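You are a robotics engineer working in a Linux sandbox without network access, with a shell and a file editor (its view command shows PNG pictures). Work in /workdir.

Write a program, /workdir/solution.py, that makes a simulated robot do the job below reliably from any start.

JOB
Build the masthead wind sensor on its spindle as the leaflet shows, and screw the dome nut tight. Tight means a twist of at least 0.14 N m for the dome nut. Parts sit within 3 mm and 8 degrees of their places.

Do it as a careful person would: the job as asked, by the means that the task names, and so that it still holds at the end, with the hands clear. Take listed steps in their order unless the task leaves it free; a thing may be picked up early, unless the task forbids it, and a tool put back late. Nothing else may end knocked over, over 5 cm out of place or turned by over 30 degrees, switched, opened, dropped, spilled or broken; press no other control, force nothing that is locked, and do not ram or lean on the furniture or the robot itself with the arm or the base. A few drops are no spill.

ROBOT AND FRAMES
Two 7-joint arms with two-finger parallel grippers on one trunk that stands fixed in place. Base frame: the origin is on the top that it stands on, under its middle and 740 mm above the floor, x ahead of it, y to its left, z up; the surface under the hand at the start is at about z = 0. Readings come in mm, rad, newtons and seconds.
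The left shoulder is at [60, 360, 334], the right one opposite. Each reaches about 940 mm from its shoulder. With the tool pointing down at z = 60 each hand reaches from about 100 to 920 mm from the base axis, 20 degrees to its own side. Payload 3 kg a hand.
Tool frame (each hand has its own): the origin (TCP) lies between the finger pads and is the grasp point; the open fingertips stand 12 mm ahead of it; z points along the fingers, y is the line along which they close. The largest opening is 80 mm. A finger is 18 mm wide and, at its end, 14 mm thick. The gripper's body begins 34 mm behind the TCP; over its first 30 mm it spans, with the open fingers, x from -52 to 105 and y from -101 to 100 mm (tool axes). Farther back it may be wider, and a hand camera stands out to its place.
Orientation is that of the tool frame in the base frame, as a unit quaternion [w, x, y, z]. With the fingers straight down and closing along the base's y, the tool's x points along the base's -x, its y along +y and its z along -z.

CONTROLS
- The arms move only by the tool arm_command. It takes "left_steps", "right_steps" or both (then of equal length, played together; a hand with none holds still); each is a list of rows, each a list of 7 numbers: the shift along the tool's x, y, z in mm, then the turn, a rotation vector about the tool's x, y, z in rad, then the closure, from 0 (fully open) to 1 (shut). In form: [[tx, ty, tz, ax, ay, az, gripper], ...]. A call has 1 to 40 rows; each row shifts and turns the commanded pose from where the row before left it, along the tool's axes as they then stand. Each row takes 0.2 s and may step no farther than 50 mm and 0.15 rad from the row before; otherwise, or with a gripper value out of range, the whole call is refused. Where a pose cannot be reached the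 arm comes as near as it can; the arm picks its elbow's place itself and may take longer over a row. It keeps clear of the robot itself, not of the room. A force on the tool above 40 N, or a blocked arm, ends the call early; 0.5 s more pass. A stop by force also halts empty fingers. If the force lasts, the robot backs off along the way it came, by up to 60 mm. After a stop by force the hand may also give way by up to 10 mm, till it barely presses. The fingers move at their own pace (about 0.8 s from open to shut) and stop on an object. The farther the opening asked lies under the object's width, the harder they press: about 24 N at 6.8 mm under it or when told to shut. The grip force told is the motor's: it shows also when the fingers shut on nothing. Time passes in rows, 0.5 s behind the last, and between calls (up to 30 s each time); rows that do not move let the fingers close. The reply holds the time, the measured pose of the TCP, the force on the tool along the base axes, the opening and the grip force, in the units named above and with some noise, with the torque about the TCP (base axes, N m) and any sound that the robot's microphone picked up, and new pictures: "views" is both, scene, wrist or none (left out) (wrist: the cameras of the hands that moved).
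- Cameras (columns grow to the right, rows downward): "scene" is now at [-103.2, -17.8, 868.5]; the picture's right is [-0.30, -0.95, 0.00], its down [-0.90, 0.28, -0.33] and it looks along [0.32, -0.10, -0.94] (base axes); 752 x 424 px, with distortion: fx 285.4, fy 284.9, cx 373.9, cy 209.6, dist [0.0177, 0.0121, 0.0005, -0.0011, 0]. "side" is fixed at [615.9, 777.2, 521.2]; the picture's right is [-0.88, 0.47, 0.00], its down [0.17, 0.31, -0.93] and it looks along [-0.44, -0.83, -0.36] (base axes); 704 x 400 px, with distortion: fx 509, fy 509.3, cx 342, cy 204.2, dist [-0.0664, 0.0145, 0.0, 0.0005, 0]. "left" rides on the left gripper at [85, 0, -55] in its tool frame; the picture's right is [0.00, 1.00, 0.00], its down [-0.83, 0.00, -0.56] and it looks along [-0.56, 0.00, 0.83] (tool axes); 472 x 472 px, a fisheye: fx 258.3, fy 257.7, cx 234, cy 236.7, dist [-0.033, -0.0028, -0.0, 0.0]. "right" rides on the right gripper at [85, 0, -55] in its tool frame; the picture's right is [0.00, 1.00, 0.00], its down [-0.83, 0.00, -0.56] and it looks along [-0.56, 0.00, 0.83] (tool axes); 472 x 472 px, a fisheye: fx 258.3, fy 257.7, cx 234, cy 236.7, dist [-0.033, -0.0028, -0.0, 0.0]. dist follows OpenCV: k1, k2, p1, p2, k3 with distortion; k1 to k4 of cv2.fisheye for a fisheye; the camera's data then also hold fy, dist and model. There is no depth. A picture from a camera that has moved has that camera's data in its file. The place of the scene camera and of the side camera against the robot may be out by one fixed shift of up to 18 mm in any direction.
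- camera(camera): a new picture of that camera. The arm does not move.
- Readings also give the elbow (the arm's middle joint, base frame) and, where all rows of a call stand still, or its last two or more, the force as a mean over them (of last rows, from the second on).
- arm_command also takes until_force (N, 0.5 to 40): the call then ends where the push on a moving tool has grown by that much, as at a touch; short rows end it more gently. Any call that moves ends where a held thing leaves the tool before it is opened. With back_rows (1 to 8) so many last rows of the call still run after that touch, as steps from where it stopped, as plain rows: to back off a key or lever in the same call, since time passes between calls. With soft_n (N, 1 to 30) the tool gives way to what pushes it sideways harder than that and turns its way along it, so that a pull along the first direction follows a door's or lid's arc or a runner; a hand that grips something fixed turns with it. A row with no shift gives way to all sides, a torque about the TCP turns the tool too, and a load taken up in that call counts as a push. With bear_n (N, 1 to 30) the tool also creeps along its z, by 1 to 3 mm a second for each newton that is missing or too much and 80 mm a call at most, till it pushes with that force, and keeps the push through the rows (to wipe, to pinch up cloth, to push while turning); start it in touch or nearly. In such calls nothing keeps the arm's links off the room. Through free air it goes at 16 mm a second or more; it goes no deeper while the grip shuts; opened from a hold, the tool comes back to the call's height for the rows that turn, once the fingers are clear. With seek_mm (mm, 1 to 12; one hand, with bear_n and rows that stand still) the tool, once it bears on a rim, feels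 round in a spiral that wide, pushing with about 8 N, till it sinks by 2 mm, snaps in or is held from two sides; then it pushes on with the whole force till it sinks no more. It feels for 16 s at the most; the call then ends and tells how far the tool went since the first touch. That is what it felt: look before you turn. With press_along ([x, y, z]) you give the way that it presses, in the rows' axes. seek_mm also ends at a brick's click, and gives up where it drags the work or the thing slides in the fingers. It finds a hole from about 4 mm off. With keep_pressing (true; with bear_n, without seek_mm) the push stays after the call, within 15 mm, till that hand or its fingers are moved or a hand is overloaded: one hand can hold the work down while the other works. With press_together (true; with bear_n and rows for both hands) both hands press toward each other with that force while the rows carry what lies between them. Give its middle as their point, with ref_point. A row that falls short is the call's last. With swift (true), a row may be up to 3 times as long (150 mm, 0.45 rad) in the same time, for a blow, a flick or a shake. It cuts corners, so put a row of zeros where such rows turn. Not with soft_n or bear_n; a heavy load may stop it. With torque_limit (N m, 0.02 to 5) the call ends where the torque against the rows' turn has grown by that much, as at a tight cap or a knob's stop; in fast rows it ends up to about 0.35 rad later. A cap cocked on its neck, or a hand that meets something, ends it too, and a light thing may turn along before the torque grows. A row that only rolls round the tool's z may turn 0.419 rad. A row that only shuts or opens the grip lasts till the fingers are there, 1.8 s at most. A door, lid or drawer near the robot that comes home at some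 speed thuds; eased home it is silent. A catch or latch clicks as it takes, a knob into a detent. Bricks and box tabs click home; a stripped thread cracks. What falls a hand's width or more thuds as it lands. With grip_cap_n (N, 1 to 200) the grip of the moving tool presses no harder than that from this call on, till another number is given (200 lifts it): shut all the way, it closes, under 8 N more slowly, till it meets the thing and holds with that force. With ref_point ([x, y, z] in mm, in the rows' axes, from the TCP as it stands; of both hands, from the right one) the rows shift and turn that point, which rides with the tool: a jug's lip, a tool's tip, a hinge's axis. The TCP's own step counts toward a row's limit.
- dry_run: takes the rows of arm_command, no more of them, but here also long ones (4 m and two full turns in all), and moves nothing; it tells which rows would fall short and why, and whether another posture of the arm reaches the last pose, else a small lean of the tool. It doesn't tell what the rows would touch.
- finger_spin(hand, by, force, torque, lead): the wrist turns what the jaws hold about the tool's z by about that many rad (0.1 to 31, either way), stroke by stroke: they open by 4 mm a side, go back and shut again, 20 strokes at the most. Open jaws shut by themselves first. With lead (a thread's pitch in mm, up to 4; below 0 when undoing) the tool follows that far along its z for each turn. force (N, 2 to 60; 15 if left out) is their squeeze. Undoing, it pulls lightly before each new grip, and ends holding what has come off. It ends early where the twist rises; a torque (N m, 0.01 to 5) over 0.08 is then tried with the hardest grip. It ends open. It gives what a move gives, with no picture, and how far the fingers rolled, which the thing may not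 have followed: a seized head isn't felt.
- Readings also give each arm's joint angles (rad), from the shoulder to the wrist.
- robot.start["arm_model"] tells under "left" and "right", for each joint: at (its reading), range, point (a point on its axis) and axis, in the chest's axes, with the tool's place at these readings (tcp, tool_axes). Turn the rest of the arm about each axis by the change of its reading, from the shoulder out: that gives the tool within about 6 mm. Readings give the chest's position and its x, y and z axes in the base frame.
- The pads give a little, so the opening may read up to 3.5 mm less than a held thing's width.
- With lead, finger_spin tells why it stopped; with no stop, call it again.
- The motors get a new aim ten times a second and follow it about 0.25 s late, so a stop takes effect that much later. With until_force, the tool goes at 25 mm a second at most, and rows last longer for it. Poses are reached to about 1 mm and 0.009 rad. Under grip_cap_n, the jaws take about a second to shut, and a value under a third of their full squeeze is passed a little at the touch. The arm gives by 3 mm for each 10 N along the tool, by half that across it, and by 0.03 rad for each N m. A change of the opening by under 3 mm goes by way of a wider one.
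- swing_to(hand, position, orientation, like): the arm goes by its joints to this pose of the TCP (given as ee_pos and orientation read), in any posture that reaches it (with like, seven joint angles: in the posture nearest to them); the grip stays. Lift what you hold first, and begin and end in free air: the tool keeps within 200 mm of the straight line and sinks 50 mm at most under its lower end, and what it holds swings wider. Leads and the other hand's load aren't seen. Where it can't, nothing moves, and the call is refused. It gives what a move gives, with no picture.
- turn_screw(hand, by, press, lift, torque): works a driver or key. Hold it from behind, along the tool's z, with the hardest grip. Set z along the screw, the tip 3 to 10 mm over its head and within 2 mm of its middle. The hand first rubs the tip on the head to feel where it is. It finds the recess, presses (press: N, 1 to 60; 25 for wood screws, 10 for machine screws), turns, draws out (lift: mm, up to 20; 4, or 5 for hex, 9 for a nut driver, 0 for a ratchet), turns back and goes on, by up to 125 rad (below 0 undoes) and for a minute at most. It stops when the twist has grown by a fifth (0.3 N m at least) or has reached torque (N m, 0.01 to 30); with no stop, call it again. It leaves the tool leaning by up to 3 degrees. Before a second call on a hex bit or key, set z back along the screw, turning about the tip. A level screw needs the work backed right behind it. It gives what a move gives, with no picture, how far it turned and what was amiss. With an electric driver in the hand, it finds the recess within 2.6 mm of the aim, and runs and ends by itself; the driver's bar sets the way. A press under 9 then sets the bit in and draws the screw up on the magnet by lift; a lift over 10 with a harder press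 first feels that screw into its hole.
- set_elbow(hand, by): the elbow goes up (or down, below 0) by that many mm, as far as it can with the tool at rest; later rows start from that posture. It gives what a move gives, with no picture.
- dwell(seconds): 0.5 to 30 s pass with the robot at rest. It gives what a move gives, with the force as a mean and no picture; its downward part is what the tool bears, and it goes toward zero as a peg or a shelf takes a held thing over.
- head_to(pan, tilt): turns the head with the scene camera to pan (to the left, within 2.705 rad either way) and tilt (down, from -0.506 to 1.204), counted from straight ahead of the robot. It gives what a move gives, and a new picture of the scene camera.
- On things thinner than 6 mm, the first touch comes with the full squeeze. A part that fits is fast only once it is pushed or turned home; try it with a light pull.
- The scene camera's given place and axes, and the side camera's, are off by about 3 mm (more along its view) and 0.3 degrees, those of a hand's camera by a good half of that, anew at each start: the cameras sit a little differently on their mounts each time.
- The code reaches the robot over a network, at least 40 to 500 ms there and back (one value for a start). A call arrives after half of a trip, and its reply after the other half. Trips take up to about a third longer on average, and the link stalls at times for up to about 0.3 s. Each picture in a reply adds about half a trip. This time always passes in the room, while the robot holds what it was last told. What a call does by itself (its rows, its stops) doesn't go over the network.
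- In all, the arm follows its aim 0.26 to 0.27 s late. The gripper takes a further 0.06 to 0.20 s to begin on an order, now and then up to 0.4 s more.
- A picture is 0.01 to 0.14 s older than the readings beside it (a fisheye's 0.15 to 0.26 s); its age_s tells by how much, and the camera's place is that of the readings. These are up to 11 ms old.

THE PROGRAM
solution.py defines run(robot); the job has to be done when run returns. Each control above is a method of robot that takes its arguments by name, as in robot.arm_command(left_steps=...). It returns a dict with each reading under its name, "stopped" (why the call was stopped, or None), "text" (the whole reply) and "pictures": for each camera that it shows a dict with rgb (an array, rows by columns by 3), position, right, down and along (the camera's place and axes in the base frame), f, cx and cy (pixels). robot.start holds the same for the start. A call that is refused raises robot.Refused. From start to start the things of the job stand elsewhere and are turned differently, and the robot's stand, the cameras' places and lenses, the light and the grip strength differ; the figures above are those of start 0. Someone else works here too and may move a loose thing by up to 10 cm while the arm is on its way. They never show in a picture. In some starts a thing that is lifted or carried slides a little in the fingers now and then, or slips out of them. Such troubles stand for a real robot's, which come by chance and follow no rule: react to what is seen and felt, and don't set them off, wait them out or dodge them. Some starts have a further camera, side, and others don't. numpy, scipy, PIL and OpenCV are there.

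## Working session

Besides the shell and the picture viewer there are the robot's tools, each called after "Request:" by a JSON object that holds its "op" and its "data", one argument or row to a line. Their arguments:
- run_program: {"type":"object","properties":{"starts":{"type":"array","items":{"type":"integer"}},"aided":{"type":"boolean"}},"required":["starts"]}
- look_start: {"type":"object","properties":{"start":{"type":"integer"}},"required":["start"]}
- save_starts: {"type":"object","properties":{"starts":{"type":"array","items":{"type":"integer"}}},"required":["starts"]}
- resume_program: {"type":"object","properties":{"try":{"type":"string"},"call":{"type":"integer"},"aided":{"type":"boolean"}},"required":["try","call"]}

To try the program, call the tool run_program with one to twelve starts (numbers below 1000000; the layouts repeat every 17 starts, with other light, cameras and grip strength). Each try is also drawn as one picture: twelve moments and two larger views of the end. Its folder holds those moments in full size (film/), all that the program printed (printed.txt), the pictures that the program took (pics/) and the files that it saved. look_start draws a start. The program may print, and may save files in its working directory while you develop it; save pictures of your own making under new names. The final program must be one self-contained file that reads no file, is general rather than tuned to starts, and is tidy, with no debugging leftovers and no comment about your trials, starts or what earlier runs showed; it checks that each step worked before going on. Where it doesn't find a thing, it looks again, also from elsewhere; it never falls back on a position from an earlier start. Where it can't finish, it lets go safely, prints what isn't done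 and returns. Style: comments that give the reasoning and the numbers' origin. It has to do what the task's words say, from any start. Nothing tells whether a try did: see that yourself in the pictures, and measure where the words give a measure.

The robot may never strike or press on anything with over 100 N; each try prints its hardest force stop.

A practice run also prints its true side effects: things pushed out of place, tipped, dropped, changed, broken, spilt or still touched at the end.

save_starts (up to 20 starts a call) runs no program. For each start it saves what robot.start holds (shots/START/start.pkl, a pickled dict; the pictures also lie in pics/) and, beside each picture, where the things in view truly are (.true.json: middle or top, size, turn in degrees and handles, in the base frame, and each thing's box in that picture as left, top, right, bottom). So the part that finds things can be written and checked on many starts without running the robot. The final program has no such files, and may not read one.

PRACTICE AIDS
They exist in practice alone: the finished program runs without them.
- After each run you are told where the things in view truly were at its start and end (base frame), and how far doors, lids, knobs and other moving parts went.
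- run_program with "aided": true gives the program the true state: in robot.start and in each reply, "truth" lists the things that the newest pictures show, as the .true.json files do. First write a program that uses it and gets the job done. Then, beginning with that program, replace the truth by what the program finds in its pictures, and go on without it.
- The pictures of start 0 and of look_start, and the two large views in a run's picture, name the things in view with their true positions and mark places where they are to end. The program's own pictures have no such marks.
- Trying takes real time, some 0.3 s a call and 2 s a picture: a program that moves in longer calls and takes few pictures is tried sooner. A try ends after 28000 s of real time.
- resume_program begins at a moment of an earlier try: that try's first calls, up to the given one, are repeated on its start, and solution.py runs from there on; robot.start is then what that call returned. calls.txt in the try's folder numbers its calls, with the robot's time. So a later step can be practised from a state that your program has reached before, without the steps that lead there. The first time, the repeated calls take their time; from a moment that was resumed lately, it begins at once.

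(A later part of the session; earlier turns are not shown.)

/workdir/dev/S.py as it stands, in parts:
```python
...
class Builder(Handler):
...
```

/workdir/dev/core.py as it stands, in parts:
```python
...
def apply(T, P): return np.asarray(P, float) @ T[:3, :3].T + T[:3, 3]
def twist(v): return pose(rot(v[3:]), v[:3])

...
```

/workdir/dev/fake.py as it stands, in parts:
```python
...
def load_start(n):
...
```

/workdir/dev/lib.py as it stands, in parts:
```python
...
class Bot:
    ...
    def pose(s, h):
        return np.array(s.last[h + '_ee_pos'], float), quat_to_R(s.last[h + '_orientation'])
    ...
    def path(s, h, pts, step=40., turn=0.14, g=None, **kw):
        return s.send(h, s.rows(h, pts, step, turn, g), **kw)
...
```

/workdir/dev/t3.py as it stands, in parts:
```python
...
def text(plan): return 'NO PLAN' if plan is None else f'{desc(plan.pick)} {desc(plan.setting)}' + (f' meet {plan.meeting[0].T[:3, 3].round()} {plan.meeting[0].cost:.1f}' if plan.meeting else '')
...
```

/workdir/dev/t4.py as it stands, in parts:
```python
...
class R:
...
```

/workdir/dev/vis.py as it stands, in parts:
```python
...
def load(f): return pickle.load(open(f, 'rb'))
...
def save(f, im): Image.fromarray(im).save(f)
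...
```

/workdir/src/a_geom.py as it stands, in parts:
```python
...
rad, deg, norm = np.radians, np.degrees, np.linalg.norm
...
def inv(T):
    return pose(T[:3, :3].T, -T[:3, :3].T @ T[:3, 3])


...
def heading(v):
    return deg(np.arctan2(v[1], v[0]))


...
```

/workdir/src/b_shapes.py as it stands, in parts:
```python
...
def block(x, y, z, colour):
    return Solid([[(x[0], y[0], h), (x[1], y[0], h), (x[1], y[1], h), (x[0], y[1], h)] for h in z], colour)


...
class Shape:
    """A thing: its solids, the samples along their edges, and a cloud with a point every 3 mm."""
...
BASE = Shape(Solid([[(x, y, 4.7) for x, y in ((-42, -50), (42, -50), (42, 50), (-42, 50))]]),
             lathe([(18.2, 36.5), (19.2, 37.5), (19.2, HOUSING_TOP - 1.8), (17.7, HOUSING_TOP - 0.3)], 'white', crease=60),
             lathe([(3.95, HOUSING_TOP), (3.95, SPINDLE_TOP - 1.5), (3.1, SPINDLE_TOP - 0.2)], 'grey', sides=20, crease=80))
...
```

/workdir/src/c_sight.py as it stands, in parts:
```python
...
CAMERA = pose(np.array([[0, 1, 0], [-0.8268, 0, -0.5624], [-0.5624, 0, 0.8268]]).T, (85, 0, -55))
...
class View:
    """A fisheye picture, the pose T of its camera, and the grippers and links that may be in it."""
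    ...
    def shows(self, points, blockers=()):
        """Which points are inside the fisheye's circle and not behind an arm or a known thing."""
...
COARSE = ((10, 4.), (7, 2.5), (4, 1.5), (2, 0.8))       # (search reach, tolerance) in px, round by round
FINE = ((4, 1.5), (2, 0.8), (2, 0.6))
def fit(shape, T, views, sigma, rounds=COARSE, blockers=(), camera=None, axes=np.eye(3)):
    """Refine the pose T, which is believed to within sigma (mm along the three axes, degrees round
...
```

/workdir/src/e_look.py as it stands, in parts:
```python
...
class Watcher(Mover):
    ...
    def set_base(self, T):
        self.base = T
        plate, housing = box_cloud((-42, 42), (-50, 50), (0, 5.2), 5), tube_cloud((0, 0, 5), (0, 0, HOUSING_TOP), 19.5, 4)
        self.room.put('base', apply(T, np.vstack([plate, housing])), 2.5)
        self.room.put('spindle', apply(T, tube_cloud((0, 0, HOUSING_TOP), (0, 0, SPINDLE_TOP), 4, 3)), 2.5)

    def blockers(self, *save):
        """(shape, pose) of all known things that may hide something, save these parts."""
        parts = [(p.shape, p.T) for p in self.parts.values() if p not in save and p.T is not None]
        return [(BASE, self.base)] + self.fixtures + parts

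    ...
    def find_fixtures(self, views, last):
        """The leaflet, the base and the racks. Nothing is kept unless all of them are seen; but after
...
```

Request:
{"op": "run_program", "data": {
  "starts": [94,95,96,97,98]
}}

```text
start 94: the program ran to its end; ended at 1231 s after 599 calls; force stops 1, the hardest at 40 N; side effects: none; picture: runs/051_start94/film.png
truly, at the start (base frame, mm): vane hub middle [377.0, 204.0, 15.0], turned 68.0 degrees; spacer collar middle [430.0, -86.0, 8.0], turned -166.0 degrees; cup hub middle [168.0, 45.0, 15.0], turned -7.0 degrees; tail fin middle [318.0, 272.0, 34.0], turned 0.0 degrees; nose weight middle [177.0, -13.0, 7.0], turned -159.0 degrees; cup arm middle [375.0, -136.0, 7.0], turned 111.0 degrees; cup arm middle [255.0, -221.0, 7.0], turned 42.0 degrees; cup arm middle [429.0, -223.0, 7.0], turned 105.0 degrees; dome nut middle [167.0, -98.0, 11.0], turned 171.0 degrees; leaflet middle [647.0, -145.0, 133.0], turned -80.0 degrees
truly, at the end (base frame, mm): vane hub middle [320.0, -20.0, 77.0], turned 93.0 degrees; spacer collar middle [320.0, -20.0, 99.0], turned -164.0 degrees; cup hub middle [320.0, -20.0, 122.0], turned -61.0 degrees; tail fin middle [317.0, 52.0, 88.0], turned 93.0 degrees; nose weight middle [322.0, -57.0, 80.0], turned -87.0 degrees; cup arm middle [277.0, -14.0, 130.0], turned 179.0 degrees; cup arm middle [336.0, -60.0, 130.0], turned -61.0 degrees; cup arm middle [346.0, 14.0, 130.0], turned 59.0 degrees; dome nut middle [320.0, -20.0, 147.0], turned 177.0 degrees
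The vane hub is mounted.
The nose weight is mounted.
The tail fin is mounted.
The nose weight is mounted.
The spacer collar is mounted.
The cup hub is mounted.
The cup arm 1 is mounted.
The cup arm 2 is mounted.
Setback: the hand was held up on its way to the cup arm 3
Setback: the hand was held up on its way to the cup arm 3
Setback: the hand was held up on its way to the cup arm 3
Setback: the hand was held up on its way to the cup arm 3
Setback: the hand was held up on its way to the cup arm 3
Setback: the hand was held up on its way to the cup arm 3
Setback: the hand was held up on its way to the cup arm 3
Warning: stopped in row 6 (right hand): the force on the tool passed its limit at 40 N (the readings are from after the stop); the commanded pose is now the measured one
Setback: the hand was held up on its way to the cup arm 3
The cup arm 3 is mounted.
The sensor is built; the dome nut is tight at 0.40 N m.

start 95: the program ran to its end; ended at 1063 s after 522 calls; force stops 0; side effects: none; picture: runs/051_start95/film.png
truly, at the start (base frame, mm): vane hub middle [160.0, 190.0, 15.0], turned 1.0 degrees; spacer collar middle [375.0, 196.0, 8.0], turned -28.0 degrees; cup hub middle [202.0, 36.0, 15.0], turned 126.0 degrees; tail fin middle [318.0, 372.0, 34.0], turned 0.0 degrees; nose weight middle [331.0, -14.0, 7.0], turned 37.0 degrees; cup arm middle [367.0, -60.0, 7.0], turned -168.0 degrees; cup arm middle [417.0, -321.0, 7.0], turned 19.0 degrees; cup arm middle [425.0, 89.0, 7.0], turned 23.0 degrees; dome nut middle [214.0, -90.0, 11.0], turned 72.0 degrees; leaflet middle [615.0, 41.0, 133.0], turned -98.0 degrees
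truly, at the end (base frame, mm): vane hub middle [320.0, 80.0, 77.0], turned 88.0 degrees; spacer collar middle [320.0, 80.0, 99.0], turned -26.0 degrees; cup hub middle [320.0, 80.0, 122.0], turned 60.0 degrees; tail fin middle [323.0, 152.0, 88.0], turned 88.0 degrees; nose weight middle [318.0, 42.0, 80.0], turned -92.0 degrees; cup arm middle [277.0, 86.0, 130.0], turned -180.0 degrees; cup arm middle [337.0, 40.0, 130.0], turned -60.0 degrees; cup arm middle [346.0, 114.0, 130.0], turned 60.0 degrees; dome nut middle [320.0, 80.0, 147.0], turned 114.0 degrees
The vane hub is mounted.
The nose weight is mounted.
The tail fin is mounted.
The nose weight is mounted.
The spacer collar is mounted.
The cup hub is mounted.
The cup arm 1 is mounted.
The cup arm 2 is mounted.
The cup arm 3 is mounted.
The sensor is built; the dome nut is tight at 0.56 N m.

start 96: the program ran to its end; ended at 1039 s after 394 calls; force stops 0; side effects: none; picture: runs/051_start96/film.png
truly, at the start (base frame, mm): vane hub middle [300.0, 150.0, 15.0], turned 167.0 degrees; spacer collar middle [87.0, -55.0, 8.0], turned -99.0 degrees; cup hub middle [312.0, -227.0, 15.0], turned 75.0 degrees; tail fin middle [268.0, 272.0, 34.0], turned 0.0 degrees; nose weight middle [388.0, 6.0, 7.0], turned -141.0 degrees; cup arm middle [260.0, -161.0, 7.0], turned 4.0 degrees; cup arm middle [414.0, -97.0, 7.0], turned 27.0 degrees; cup arm middle [113.0, -182.0, 7.0], turned 67.0 degrees; dome nut middle [392.0, 102.0, 11.0], turned -73.0 degrees; leaflet middle [578.0, 91.0, 133.0], turned -95.0 degrees
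truly, at the end (base frame, mm): vane hub middle [270.0, -20.0, 77.0], turned 90.0 degrees; spacer collar middle [270.0, -20.0, 99.0], turned -65.0 degrees; cup hub middle [270.0, -20.0, 122.0], turned 56.0 degrees; tail fin middle [270.0, 52.0, 88.0], turned 90.0 degrees; nose weight middle [271.0, -57.0, 80.0], turned -90.0 degrees; cup arm middle [284.0, -60.0, 130.0], turned -64.0 degrees; cup arm middle [228.0, -11.0, 130.0], turned 176.0 degrees; cup arm middle [299.0, 13.0, 130.0], turned 56.0 degrees; dome nut middle [270.0, -20.0, 147.0], turned -114.0 degrees
The vane hub is mounted.
The nose weight is mounted.
The tail fin is mounted.
The spacer collar is mounted.
The cup hub is mounted.
The cup arm 1 is mounted.
The cup arm 2 is mounted.
The cup arm 3 is mounted.
The sensor is built; the dome nut is tight at 0.49 N m.

start 97: the program ran to its end; ended at 1077 s after 456 calls; force stops 1, the hardest at 40 N; side effects: none; picture: runs/051_start97/film.png
truly, at the start (base frame, mm): vane hub middle [155.0, 46.0, 15.0], turned -151.0 degrees; spacer collar middle [321.0, -107.0, 8.0], turned 32.0 degrees; cup hub middle [192.0, -217.0, 15.0], turned 115.0 degrees; tail fin middle [268.0, 322.0, 34.0], turned 0.0 degrees; nose weight middle [378.0, 77.0, 7.0], turned -4.0 degrees; cup arm middle [234.0, -46.0, 7.0], turned -154.0 degrees; cup arm middle [139.0, -69.0, 7.0], turned -76.0 degrees; cup arm middle [441.0, -139.0, 7.0], turned 86.0 degrees; dome nut middle [98.0, 124.0, 11.0], turned -7.0 degrees; leaflet middle [596.0, -44.0, 133.0], turned -97.0 degrees
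truly, at the end (base frame, mm): vane hub middle [270.0, 30.0, 77.0], turned -88.0 degrees; spacer collar middle [270.0, 30.0, 99.0], turned 37.0 degrees; cup hub middle [270.0, 30.0, 122.0], turned 65.0 degrees; tail fin middle [267.0, 102.0, 88.0], turned 92.0 degrees; nose weight middle [272.0, -8.0, 80.0], turned -88.0 degrees; cup arm middle [290.0, -9.0, 130.0], turned -55.0 degrees; cup arm middle [227.0, 32.0, 130.0], turned -175.0 degrees; cup arm middle [293.0, 66.0, 130.0], turned 65.0 degrees; dome nut middle [270.0, 30.0, 147.0], turned -127.0 degrees
Setback: the vane hub is not where it was
The vane hub is mounted.
The nose weight is mounted.
The tail fin is mounted.
The nose weight is mounted.
The spacer collar is mounted.
The cup hub is mounted.
The cup arm 1 is mounted.
The cup arm 2 is mounted.
The cup arm 3 is mounted.
Warning: the force on the tool passed its limit at 40 N (the readings are from after the stop); the commanded pose is now the measured one
The sensor is built; the dome nut is tight at 0.41 N m.

start 98: the program ran to its end; ended at 1055 s after 469 calls; force stops 0; side effects: none; picture: runs/051_start98/film.png
truly, at the start (base frame, mm): vane hub middle [207.0, 142.0, 15.0], turned 164.0 degrees; spacer collar middle [470.0, 313.0, 8.0], turned 133.0 degrees; cup hub middle [320.0, 196.0, 15.0], turned -73.0 degrees; tail fin middle [318.0, 322.0, 34.0], turned 0.0 degrees; nose weight middle [127.0, 237.0, 7.0], turned -126.0 degrees; cup arm middle [247.0, -54.0, 7.0], turned 80.0 degrees; cup arm middle [115.0, 58.0, 7.0], turned -123.0 degrees; cup arm middle [386.0, -77.0, 7.0], turned -80.0 degrees; dome nut middle [296.0, 115.0, 11.0], turned -109.0 degrees; leaflet middle [648.0, 7.0, 133.0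], turned -87.0 degrees
truly, at the end (base frame, mm): vane hub middle [320.0, 30.0, 77.0], turned -89.0 degrees; spacer collar middle [320.0, 30.0, 99.0], turned 91.0 degrees; cup hub middle [320.0, 30.0, 122.0], turned -62.0 degrees; tail fin middle [318.0, 102.0, 88.0], turned 91.0 degrees; nose weight middle [320.0, -7.0, 80.0], turned -89.0 degrees; cup arm middle [348.0, 63.0, 130.0], turned 58.0 degrees; cup arm middle [336.0, -10.0, 130.0], turned -62.0 degrees; cup arm middle [278.0, 37.0, 130.0], turned 178.0 degrees; dome nut middle [320.0, 30.0, 147.0], turned -106.0 degrees
The vane hub is mounted.
The nose weight is mounted.
The tail fin is mounted.
The nose weight is mounted.
The spacer collar is mounted.
The cup hub is mounted.
The cup arm 1 is mounted.
The cup arm 2 is mounted.
The cup arm 3 is mounted.
The sensor is built; the dome nut is tight at 0.41 N m.
```

```bash
cd /workdir; cd runs/051_start94; python3 - <<'EOF'
import json, glob, os
for f in sorted(glob.glob('pics/*.json')):
    n = os.path.basename(f)[:-5]
    if int(n[:3]) > 380: print(n, [round(v) for v in json.load(open(f))['position']], end='; ')
EOF
```

```text
382_right [330, -294, 114]; 389_left [219, -139, 113]; 400_right [239, -158, 144]; 404_right [330, -294, 114]; 411_left [219, -138, 113]; 422_right [239, -158, 144]; 427_right [308, -311, 114]; 434_left [218, -138, 113]; 445_right [238, -158, 144]; 449_right [330, -294, 114]; 454_right [218, -138, 114]; 460_right [238, -158, 143]; 464_right [331, -294, 113]; 473_left [219, -138, 113]; 483_right [239, -158, 144]; 487_right [330, -295, 114]; 496_left [218, -138, 113]; 506_right [239, -158, 144]; 511_right [308, -312, 114]; 517_right [218, -138, 115]; 523_right [224, -165, 143]; 528_right [308, -311, 113]; 537_left [179, -219,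 124]; 550_left [416, 178, 142]; 555_left [470, 316, 112]; 559_left [481, 306, 118]; 571_left [485, 151, 306]; 572_right [508, 13, 244]; 589_right [374, -113, 257]; 590_left [496, 137, 314]; 596_right [372, -114, 256]; 597_left [496, 137, 314]; 605_left [173, -13, 118]; 615_left [320, 65, 245]; 616_right [368, -198, 273]; 650_right [240, 60, 254]; 656_right [291, -126, 252]; 
```

View /workdir/runs/051_start94/film.png

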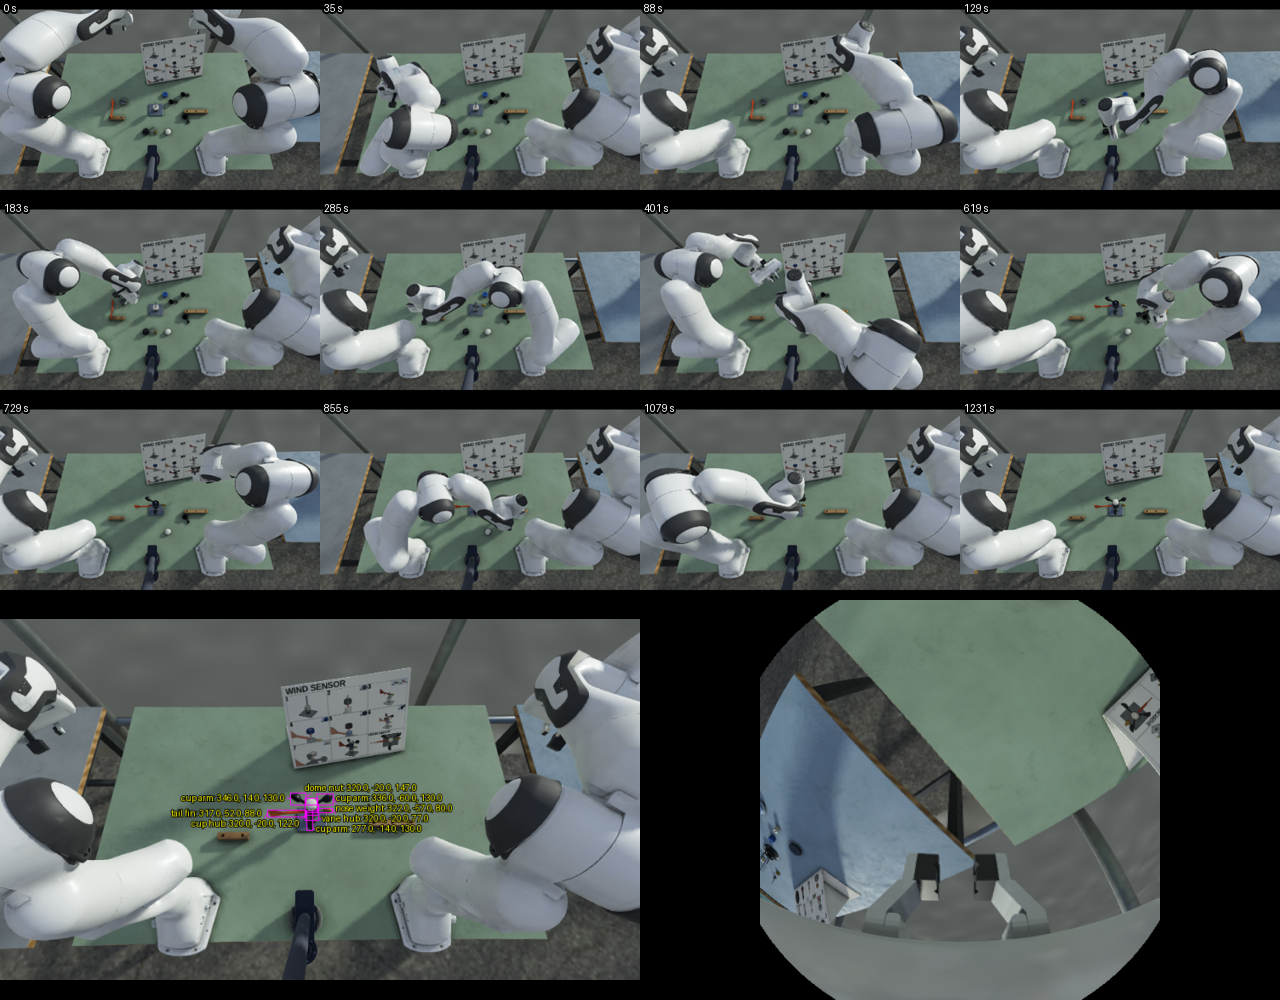

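```bash
cd /workdir; grep -n 'RACKS\|def hand_boxes' -A6 src/b_shapes.py | head -70; sed -n 1,75p src/c_sight.py; cd runs/051_start94; python3 - <<'EOF'
from PIL import Image, ImageDraw
import json
names = ['382_right','389_left','400_right','454_right','517_right','537_left']
W = Image.new('RGB', (3*520, 2*520))
for i, n in enumerate(names):
    im = Image.open(f'pics/{n}.png').convert('RGB').crop((86, 110, 386, 410)).resize((520, 520), Image.LANCZOS); ImageDraw.Draw(im).text((5, 5), n + ' ' + str(json.load(open(f'pics/{n}.json'))['position']), fill='yellow')
    W.paste(im, (i % 3 * 520, i // 3 * 520))
W.save('/workdir/v/s94.png')
EOF
```

```text
142:RACKS = [Shape(block((-11, 11), (-half, half), (0, 22), 'wood')) for half in (50, 80)]
143-LEAFLET = Shape(Solid([[(0, y, 0), (193, y, 0), (152, y, 263)] for y in (-210, 210)], 'paper'))
144-
145-
146-def lying(shape, R):
147-    """The pose in which a shape, turned by R, rests on the bench with its middle over the origin."""
148-    return shift(*-apply(R, shape.mid)[:2], -apply(R, shape.corners)[:, 2].min()) @ R
# ---------------------------------------------------------------------------------------------
# The gripper's own shape (tool frame), measured with the other hand's camera
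# ---------------------------------------------------------------------------------------------
DOWN = np.diag([-1., 1., -1., 1.])      # the fingers straight down
# The hand camera's nominal place and axes, from the robot's description.
CAMERA = pose(np.array([[0, 1, 0], [-0.8268, 0, -0.5624], [-0.5624, 0, 0.8268]]).T, (85, 0, -55))


def hand_boxes(opening):
    """Middles and half sizes of the boxes that make up a gripper."""
    w = opening / 2
    boxes = [((-19, 19), (-103, 103), (-107, -34)),                                # body
             ((-44, 44), (-44, 44), (-160, -92)), ((-20, 20), (-103, 103), (-150, -107)),   # flange, handle
             ((-53, -19), (-16, 16), (-83, -42)),                                  # the box on its back
             ((19, 50), (-5, 5), (-97, -79)), ((50, 80), (-5, 5), (-86, -68)),     # the camera's strut
             ((73, 110), (-14, 14), (-88, -49))]                                   # the camera
    for s in (1, -1):                                                              # a finger, from its pad up
        boxes += [((-9, 9), (s * w, s * (w + 14)), (-9, 12)), ((-10, 10), (s * (w + 8), s * (w + 21)), (-16, -4)),
                  ((-10.5, 10.5), (s * (w + 12), s * (w + 27)), (-34, -14))]
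    boxes = np.array(boxes, float)
    return boxes.mean(2), np.abs(boxes[..., 1] - boxes[..., 0]) / 2


def hand_hides(T, opening, eye, points, grow=0.):
    """Which points a gripper at pose T, grown by so many mm, hides from the eye."""
    mid, half = hand_boxes(opening)
    a, b = apply(inv(T), eye), apply(inv(T), points)
    keep = (np.abs(a - mid) > half + 6).any(1)          # a camera isn't hidden by its own housing
    d = (b - a)[:, None] + 1e-9
    t1, t2 = (mid[keep] - half[keep] - grow - a) / d, (mid[keep] + half[keep] + grow - a) / d
    enter, leave = np.minimum(t1, t2).max(2), np.maximum(t1, t2).min(2)
    return ((enter < leave) & (leave > 0) & (enter < 1)).any(1)


def eye_pose(point, azimuth, elevation, distance, roll=0.):
    """The tool pose from which the hand's camera looks at the point along that way (degrees)."""
    a, e = rad(azimuth), rad(elevation)
    look, right = np.array([np.cos(a) * np.cos(e), np.sin(a) * np.cos(e), -np.sin(e)]), np.array([-np.sin(a), np.cos(a), 0])
    return pose(np.stack([right, np.cross(look, right), look], 1), point - distance * look) @ turn(EZ, roll) @ inv(CAMERA)


# ---------------------------------------------------------------------------------------------
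# Fitting shapes to the edges in the hand cameras' pictures
# ---------------------------------------------------------------------------------------------
class View:
    """A fisheye picture, the pose T of its camera, and the grippers and links that may be in it."""

    def __init__(self, picture, mount, seat, grippers, links=()):
        self.rgb, self.grippers, self.links = np.ascontiguousarray(picture['rgb']), grippers, links
        self.mount, self.seat, self.T = mount, seat, mount @ twist(seat)
        self.focal, self.centre = np.array([picture['f'], picture['fy']]), np.array([picture['cx'], picture['cy']])
        self.dist = np.asarray(picture['dist'], float)
        # Grey parts are as bright as the bench, so colour differences count as edges too.
        r, g, b = np.moveaxis(self.rgb.astype(np.float32) / 255, 2, 0)
        self.tones = np.dstack([(r + g + b) / 3, 1.5 * (g - (r + b) / 2), r - b])

    def lens(self, P):
        r = np.hypot(P[..., 0], P[..., 1]) + 1e-9
        theta = np.arctan2(r, P[..., 2])
        gain = theta * np.polyval([*self.dist[3::-1], 1], theta ** 2) / r
        return P[..., :2] * gain[..., None] * self.focal + self.centre

    def project(self, points):
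        return self.lens(apply(inv(self.T), points))

    def shows(self, points, blockers=()):
        """Which points are inside the fisheye's circle and not behind an arm or a known thing."""
        uv, eye = self.project(points), self.T[:3, 3]
        ok = (norm(uv - self.centre, axis=1) < 0.56 * len(self.rgb)) & (uv > 5).all(1) & (uv < len(self.rgb) - 6).all(1)
        for T, opening in self.grippers:
            ok[ok] = ~hand_hides(T, opening, eye, points[ok], 0.7)
        sight = points - eye
        for middle, radius in self.links:       # the balls round the links are a little too large
            along = np.clip(sight @ (middle - eye) / (sight * sight).sum(1), 0, 1)
```

View /workdir/v/s94.png

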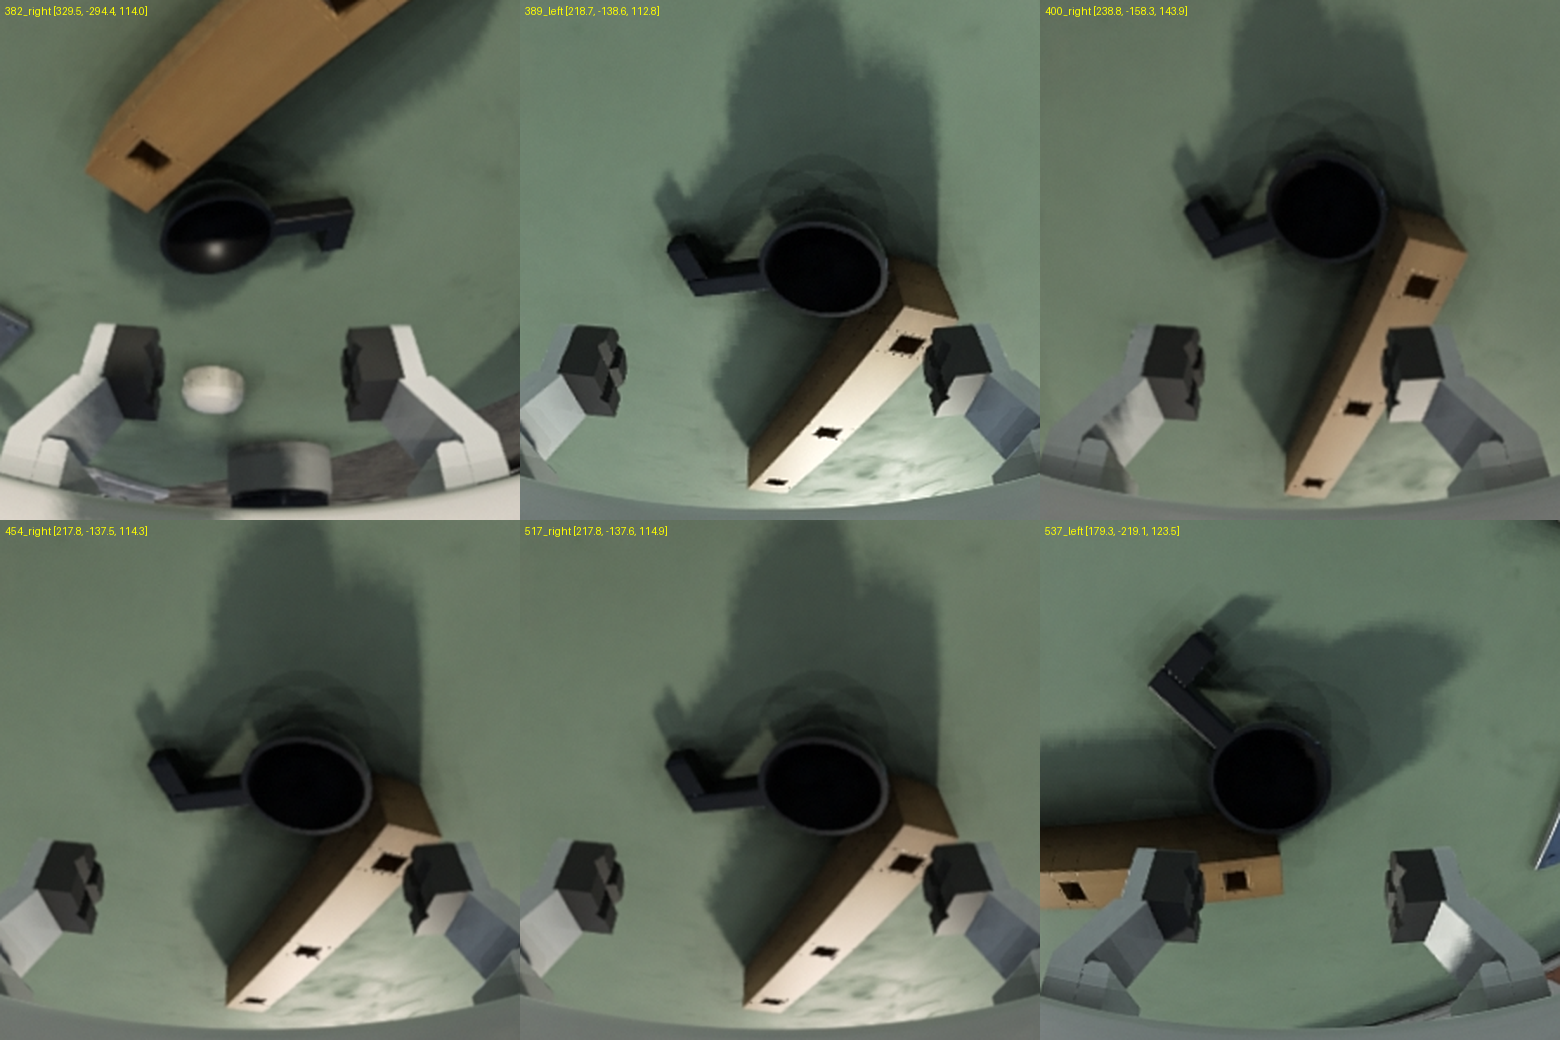

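```bash
cd /workdir; sed -n 75,175p src/c_sight.py; cat > dev/t23.py <<'EOF'
"""offline: rack poses from the four far pictures, and refitted in all survey pictures"""
from t4 import *
import glob
from PIL import Image
np.set_printoptions(precision=1, suppress=True, linewidth=200)
def load(run, count):
    out = []
    for f in sorted(glob.glob(f'/workdir/runs/{run}/pics/*.json')):
        if os.path.basename(f).startswith('000'): continue
        p = json.load(open(f)); p['rgb'] = np.array(Image.open(f[:-5] + '.png').convert('RGB'))
        u, s, vt = np.linalg.svd(np.array([p['right'], p['down'], p['along']]).T); C = pose(u @ vt, p['position'])
        v = View(p, C, np.zeros(6), [(C @ inv(CAMERA), 80)]); v.who = 'left' in f; out.append(v)
        if len(out) == count: break
    return out
if __name__ == '__main__':
  for run in sys.argv[1:]:
    n = int(run.split('start')[1]); job = Builder(R(load_start(n % 17))); views = load(run, 20)
    if not job.find_fixtures(views[:4], False): print(run, 'not in 4'); continue
    for who in (0, 1):
        seat = np.zeros(6)
        for v in views:
            if v.who == who: v.seat = seat
        T, sc = fit(BASE, job.base, [v for v in views[12:] if v.who == who], (8, 8, 0.01, 0.01, 0.01, 5), COARSE + FINE, job.blockers()[1:], seat)
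    job.set_base(T)
    for v in views: v.T = v.mount @ twist(v.seat)
    s = f'{run} base {T[:2, 3]}'
    for rack, T0 in job.fixtures[1:]:
        T1, sc = fit(rack, T0, views[4:], (6, 6, 0.01, 0.01, 0.01, 4), COARSE, [b for b in job.blockers() if b[0] is not rack])
        s += f' | far {(T0 - T)[:2, 3]} {heading(T0[:3, 0]):.1f} -> near {(T1 - T)[:2, 3]} {heading(T1[:3, 0]):.1f} ({sc:.2f})'
    print(s, flush=True)
EOF
cd dev; (python3 t23.py 051_start94 051_start95 051_start96 051_start97 051_start98 048_start86 > /tmp/a.txt 2>&1 & python3 t23.py 050_start90 050_start91 050_start92 050_start93 048_start87 048_start88 048_start89 > /tmp/b.txt 2>&1; wait); cat /tmp/a.txt /tmp/b.txt
```

```text
            along = np.clip(sight @ (middle - eye) / (sight * sight).sum(1), 0, 1)
            ok &= norm(eye + along[:, None] * sight - middle, axis=1) > 0.85 * radius
        for shape, T in blockers:
            for solid in shape.solids:
                ok[ok] = ~solid.hides(apply(inv(T), eye), apply(inv(T), points[ok]))
        return ok

    def colours(self):
        """How far each pixel has each of the kit's colours (0 to 1). Log ratios against the green bench
        close by cancel shade and colour cast. The bounds lie between the values measured on the things."""
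        def ramp(x, zero, one):
            return np.clip((x - zero) / (one - zero), 0, 1)

        def blur(image):
            small = cv2.resize(image, None, fx=0.25, fy=0.25, interpolation=cv2.INTER_AREA)
            spread = sum(w * cv2.GaussianBlur(small, (0, 0), s) for s, w in ((1.5, 1), (5, 0.1), (15, 0.01)))
            return cv2.resize(spread, image.shape[::-1])
        r, g, b = np.moveaxis(np.log(cv2.GaussianBlur(self.rgb.astype(np.float32), (0, 0), 0.7) + 8), 2, 0)
        green, warm, light = g - (r + b) / 2, r - b, (r + g + b) / 3
        likely = (green > 0.07) & (green < 0.35) & (np.abs(warm) < 0.4) & (light > 3.6)
        usual = np.median(np.c_[green[likely], warm[likely]], 0) if likely.sum() > 2000 else (0.14, 0.)
        green = green / np.float32(usual[0])
        bench = np.exp(-((green - 1) / 0.3) ** 2) * (np.abs(warm - usual[1]) < 0.3) * (light > 3.5) + np.float32(1e-6)
        warm, light = [x - blur(x * bench) / blur(bench) for x in (warm, light)]
        plain = ramp(green, 0.7, 0.45) * ramp(warm, 0.35, 0.2) * ramp(warm, -0.8, -0.55)
        benchlike = ramp(green, 0.45, 0.75) * ramp(green, 1.8, 1.5) * ramp(np.abs(warm), 0.35, 0.2)
        return {'bench': benchlike * ramp(light, -1.2, -0.9),
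                'plain': plain, 'black': ramp(light, -0.5, -0.9) * ramp(green, 1.1, 0.7) * ramp(np.abs(warm), 0.7, 0.5),
                'grey': plain * ramp(light, -1.3, -0.7) * np.maximum(ramp(light, 0.5, 0.25), ramp(warm, -0.01, -0.06)),
                'white': plain * ramp(light, 0.1, 0.4) * ramp(warm, -0.12, -0.05), 'blue': ramp(warm, -0.55, -0.9),
                'yellow': ramp(warm, 0.25, 0.6) * ramp(green, 1., 1.6), 'orange': ramp(warm, 0.3, 0.7) * ramp(green, 0.3, -0.2),
                'wood': ramp(warm, 0.25, 0.45) * ramp(green, -0.3, 0.1) * ramp(green, 1.6, 1.2)}


def read(image, uv):
    uv = uv.astype(np.float32)
    return cv2.remap(image, uv[..., 0], uv[..., 1], cv2.INTER_CUBIC, borderMode=cv2.BORDER_REPLICATE)


class Edges:
    """For each edge sample of a shape, the edges of a picture within `reach` px across it."""

    def __init__(self, view, shape, T, reach, blockers):
        i = shape.edges_seen(apply(inv(T), view.T[:3, 3]))
        i = i[view.shows(apply(T, shape.points[i]), blockers)]
        self.count = len(i)
        if not self.count:
            return
        C = inv(view.T) @ T
        self.P = apply(C, shape.points[i])
        uv = view.lens(self.P)
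        slope = np.stack([view.lens(self.P + 0.01 * e) - uv for e in np.eye(3)], 2) / 0.01
        step, outward = [np.einsum('nij,nj->ni', slope, v[i] @ C[:3, :3].T) for v in (shape.step, shape.outward)]
        along = unit(step)
        across = along[:, ::-1] * [-1, 1]
        across *= np.where((outward * across).sum(1) < 0, -1, 1)[:, None]
        self.pull = np.einsum('ni,nij->nj', across, slope)      # px across the edge for each mm
        self.span, self.owner = np.minimum(norm(step, axis=1), 4), shape.owner[i]
        offsets = np.arange(-reach - 1.5, reach + 1.6, 0.5)
        line = uv[:, None] + offsets[:, None] * across[:, None]
        profile = sum(read(view.tones, line + a * along[:, None]) for a in (-1.2, 0, 1.2)) / 3
        rise = profile[:, 3:] - profile[:, :-3]
        size = norm(rise, axis=2)
        a, b, c = size[:, :-2], size[:, 1:-1], size[:, 2:]
        self.at = offsets[1:-4] + 0.75 + 0.25 * np.clip((a - c) / np.minimum(a - 2 * b + c, -1e-9), -1, 1)
        # A step counts against the brightness around it, so that black parts and shade aren't lost.
        contrast = b / (0.12 + (profile[:, 4:-1, 0] + profile[:, 1:-4, 0]) / 2)
        peak = (b >= a) & (b > c) & (~shape.hole[i, None] | (rise[:, 1:-1, 0] > 0))
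        self.sure = peak * contrast ** 2 / (contrast ** 2 + 0.07 ** 2)
        self.worth = self.sure * (0.35 + 0.65 * np.minimum(contrast / 0.35, 1))

    def choose(self, moved, spread):
        """Each sample's distance to its likeliest edge, and that edge's weight."""
        miss = self.at - moved[:, None]
        like = self.worth / (1 + (miss / spread) ** 2) ** 2
        best = np.arange(self.count), like.argmax(1)
        return miss[best], like[best] * self.span / 2

    def support(self, moved):
        return (self.sure * np.exp(-0.5 * ((self.at - moved[:, None]) / 0.9) ** 2)).max(1)


COARSE = ((10, 4.), (7, 2.5), (4, 1.5), (2, 0.8))       # (search reach, tolerance) in px, round by round
FINE = ((4, 1.5), (2, 0.8), (2, 0.6))


def fit(shape, T, views, sigma, rounds=COARSE, blockers=(), camera=None, axes=np.eye(3)):
    """Refine the pose T, which is believed to within sigma (mm along the three axes, degrees round
    them). Returns the pose and the share of the shape's edges that the pictures bear out. With
    `camera` (a 6-vector, changed in place) the camera's seat on its hand is fitted as well."""
    # The seat is off by about 2 mm (more along the view) and 0.2 degrees.
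    weight = np.diag(1 / np.r_[sigma[:3], rad(sigma[3:]), [2, 2, 3, *rad([0.2] * 3)] if camera is not None else [1e-6] * 6] ** 2)
    for corner in (np.s_[:3, :3], np.s_[3:6, 3:6]):
        weight[corner] = axes @ weight[corner] @ axes.T
    first, mid, score = T, apply(T, shape.mid), 0.
    for reach, spread in rounds:
        centre, found = apply(T, shape.mid), []
        for view in views:
            if camera is not None:
                view.T = view.mount @ twist(camera)
051_start94 base [320.  -19.7] | far [ -23.5 -274.9] -0.0 -> near [ -20.4 -271.8] 0.2 (0.49) | far [-62.1 257.2] 0.0 -> near [-60.4 260.4] 0.1 (0.51)
051_start95 base [320.4  80.2] | far [ -21.5 -273.5] 0.2 -> near [ -20.2 -272. ] 0.1 (0.57) | far [-60.2 251.9] 0.3 -> near [-60.  259.6] 0.2 (0.59)
051_start96 base [270.6 -19.9] | far [ -20.6 -274.6] 0.4 -> near [ -21.2 -273.3] -0.1 (0.54) | far [-62.9 258. ] 0.2 -> near [-63.6 261. ] 0.2 (0.58)
051_start97 base [270.5  30.3] | far [ -18.9 -273.9] -0.1 -> near [ -19.7 -273.6] 0.2 (0.54) | far [-60.3 260.4] -0.2 -> near [-60.7 260.1] -0.0 (0.53)
051_start98 base [320.3  30.8] | far [ -19.9 -274.4] -0.0 -> near [ -20.3 -273.5] 0.2 (0.52) | far [-60.1 261. ] -0.3 -> near [-60.9 260.9] -0.0 (0.50)
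048_start86 base [319.9 -19.4] | far [ -23.  -270.1] -0.1 -> near [ -20.5 -271.8] -0.2 (0.48) | far [-60.  260.9] 0.1 -> near [-60.6 260.7] 0.1 (0.50)
050_start90 base [319.7  30.5] | far [ -20.8 -270. ] 0.3 -> near [ -20.2 -271. ] -0.1 (0.47) | far [-60.7 259.9] -0.1 -> near [-60.4 259.8] 0.1 (0.54)
050_start91 base [320.4  80. ] | far [ -21.2 -270.6] 0.0 -> near [ -21.8 -272.1] -0.3 (0.46) | far [-61.8 261.2] -0.8 -> near [-60.5 259.7] -0.0 (0.53)
050_start92 base [320.7  80.6] | far [ -19.9 -270.1] 0.2 -> near [ -19.5 -272.9] 0.2 (0.54) | far [-62.4 259.1] 0.4 -> near [-60.5 259.5] 0.3 (0.54)
050_start93 base [320.5 -69.6] | far [ -20.6 -274.4] 0.1 -> near [ -20.1 -273.8] 0.2 (0.47) | far [-60.7 259.3] -0.5 -> near [-61.1 259.7] -0.4 (0.53)
048_start87 base [320.  -20.2] | far [ -21.2 -270.9] 0.1 -> near [ -19.9 -271.8] 0.3 (0.43) | far [-59.7 258.9] 0.0 -> near [-61.7 262. ] -0.3 (0.50)
048_start88 base [319.9  80.6] | far [ -19.7 -267.9] -0.2 -> near [ -20.2 -271.1] -0.1 (0.51) | far [-60.5 259.3] 0.2 -> near [-59.8 260.4] -0.0 (0.51)
048_start89 base [268.5  29.3] | far [ -20. -271.] 0.3 -> near [ -20.4 -271.3] 0.1 (0.46) | far [-61.7 261. ] -1.0 -> near [-60.5 258.7] 0.3 (0.44)
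```

```bash
cd /workdir/dev; cat > t24.py <<'EOF'
from t23 import *
from scipy.optimize import minimize
for run in sys.argv[1:]:
    n = int(run.split('start')[1]); job = Builder(R(load_start(n % 17))); views = load(run, 200)
    job.find_fixtures(views[:4], False)
    for who in (0, 1):
        seat = np.zeros(6)
        for v in views:
            if v.who == who: v.seat = seat
        T, sc = fit(BASE, job.base, [v for v in views[12:20] if v.who == who], (8, 8, 0.01, 0.01, 0.01, 5), COARSE + FINE, job.blockers()[1:], seat)
    for v in views: v.T = v.mount @ twist(v.seat)
    for rack, T0 in job.fixtures[1:]:
        near = sorted((v for v in views if v.shows(apply(T0, rack.corners)).mean() > 0.7), key=lambda v: norm((v.T - T0)[:3, 3]))
        use = []
        for v in near:
            if all(norm((v.T - u.T)[:3, 3]) > 40 for u in use): use.append(v)
        use = use[:7]; p = [11., rack.corners[:, 1].max(), 22.]
        def sc(p): return fit(Shape(block((-p[0], p[0]), (-p[1], p[1]), (0, p[2]), 'wood')), T0, use, (6, 6, 0.01, 0.01, 0.01, 4), COARSE)
        for it in range(2):
            for k in (1, 2, 0):
                opts = [[*p[:k], p[k] + d, *p[k + 1:]] for d in ((-2, -1, 0, 1, 2) if k and not it else (-0.5, 0, 0.5))]
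                p = max(opts, key=lambda o: sc(o)[1])
        G, s = sc(p); print(run, np.array(p), round(s, 2), 'was', round(sc([11., rack.corners[:, 1].max(), 22.])[1], 2), (G - T)[:2, 3], flush=True)
EOF
(python3 t24.py 051_start94 051_start95 > /tmp/a.txt 2>&1 & python3 t24.py 050_start90 048_start89 > /tmp/b.txt 2>&1; wait); cat /tmp/a.txt /tmp/b.txt; sed -n 132,143p ../src/b_shapes.py
```

```text
051_start94 [11.  79.5 24.5] 0.58 was 0.4 [ -19.  -271.4]
051_start94 [10.5 51.  24.5] 0.56 was 0.41 [-60.1 260.3]
051_start95 [11.  78.  24.5] 0.7 was 0.48 [ -19.4 -270.8]
051_start95 [11.  50.5 24.5] 0.7 was 0.46 [-60.1 259.7]
050_start90 [11.5 78.  24.5] 0.56 was 0.34 [ -21.7 -270. ]
050_start90 [11.  50.  24.5] 0.71 was 0.51 [-60.3 260. ]
048_start89 [11.5 79.5 24.5] 0.49 was 0.36 [ -20.9 -271.2]
048_start89 [11.5 50.5 24.5] 0.52 was 0.39 [-59.  259.6]
                           lathe([(4.2, 0)], 'hole', turn(EX, 180), sides=16)),
    'dome nut': Shape(lathe([(18.2, 0), (18.2, 12.5), (15.1, 17.9)], 'white'),
                      lathe([(4.2, 0)], 'hole', turn(EX, 180), sides=16)),
}
ROUND = ('vane hub', 'spacer collar', 'cup hub', 'dome nut')
SOCKETS = {'vane hub': 2, 'cup hub': 3}
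BASE = Shape(Solid([[(x, y, 4.7) for x, y in ((-42, -50), (42, -50), (42, 50), (-42, 50))]]),
             lathe([(18.2, 36.5), (19.2, 37.5), (19.2, HOUSING_TOP - 1.8), (17.7, HOUSING_TOP - 0.3)], 'white', crease=60),
             lathe([(3.95, HOUSING_TOP), (3.95, SPINDLE_TOP - 1.5), (3.1, SPINDLE_TOP - 0.2)], 'grey', sides=20, crease=80))
# The two wooden racks, and the leaflet: a 420 mm wide sheet that leans back by 30 degrees on its prop.
RACKS = [Shape(block((-11, 11), (-half, half), (0, 22), 'wood')) for half in (50, 80)]
LEAFLET = Shape(Solid([[(0, y, 0), (193, y, 0), (152, y, 263)] for y in (-210, 210)], 'paper'))
```

```bash
cd /workdir/dev; sed -i 's/use = use\[:7\]; p = \[11., rack.corners\[:, 1\].max(), 22.\]/use = use[:7]; p = [11., rack.corners[:, 1].max() - 2 * (rack is RACKS[1]), 26.]/' t24.py; (python3 t24.py 051_start94 051_start95 051_start96 > /tmp/a.txt 2>&1 & python3 t24.py 050_start90 048_start89 051_start98 > /tmp/b.txt 2>&1; wait); cat /tmp/a.txt /tmp/b.txt
```

```text
051_start94 [11. 78. 26.] 0.72 was 0.4 [ -19.9 -269.5]
051_start94 [11.  49.5 26.5] 0.68 was 0.41 [-60.1 259.6]
051_start95 [11. 78. 26.] 0.77 was 0.48 [ -19.2 -270.8]
051_start95 [11. 50. 26.] 0.77 was 0.46 [-60.5 259.8]
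051_start96 [11.  78.  25.5] 0.78 was 0.55 [ -21.4 -270.7]
051_start96 [11.  50.  25.5] 0.73 was 0.44 [-60.7 259.6]
050_start90 [11.  78.  26.5] 0.68 was 0.34 [ -20.8 -269.4]
050_start90 [11.  50.  25.5] 0.78 was 0.51 [-60.4 259.8]
048_start89 [11. 77. 26.] 0.5 was 0.36 [ -20.1 -268.7]
048_start89 [11.  49.5 28. ] 0.54 was 0.39 [-59.6 260.6]
051_start98 [11.  78.5 26. ] 0.72 was 0.43 [ -19.5 -270.7]
051_start98 [11.  50.  25.5] 0.6 was 0.39 [-60.6 260. ]
```

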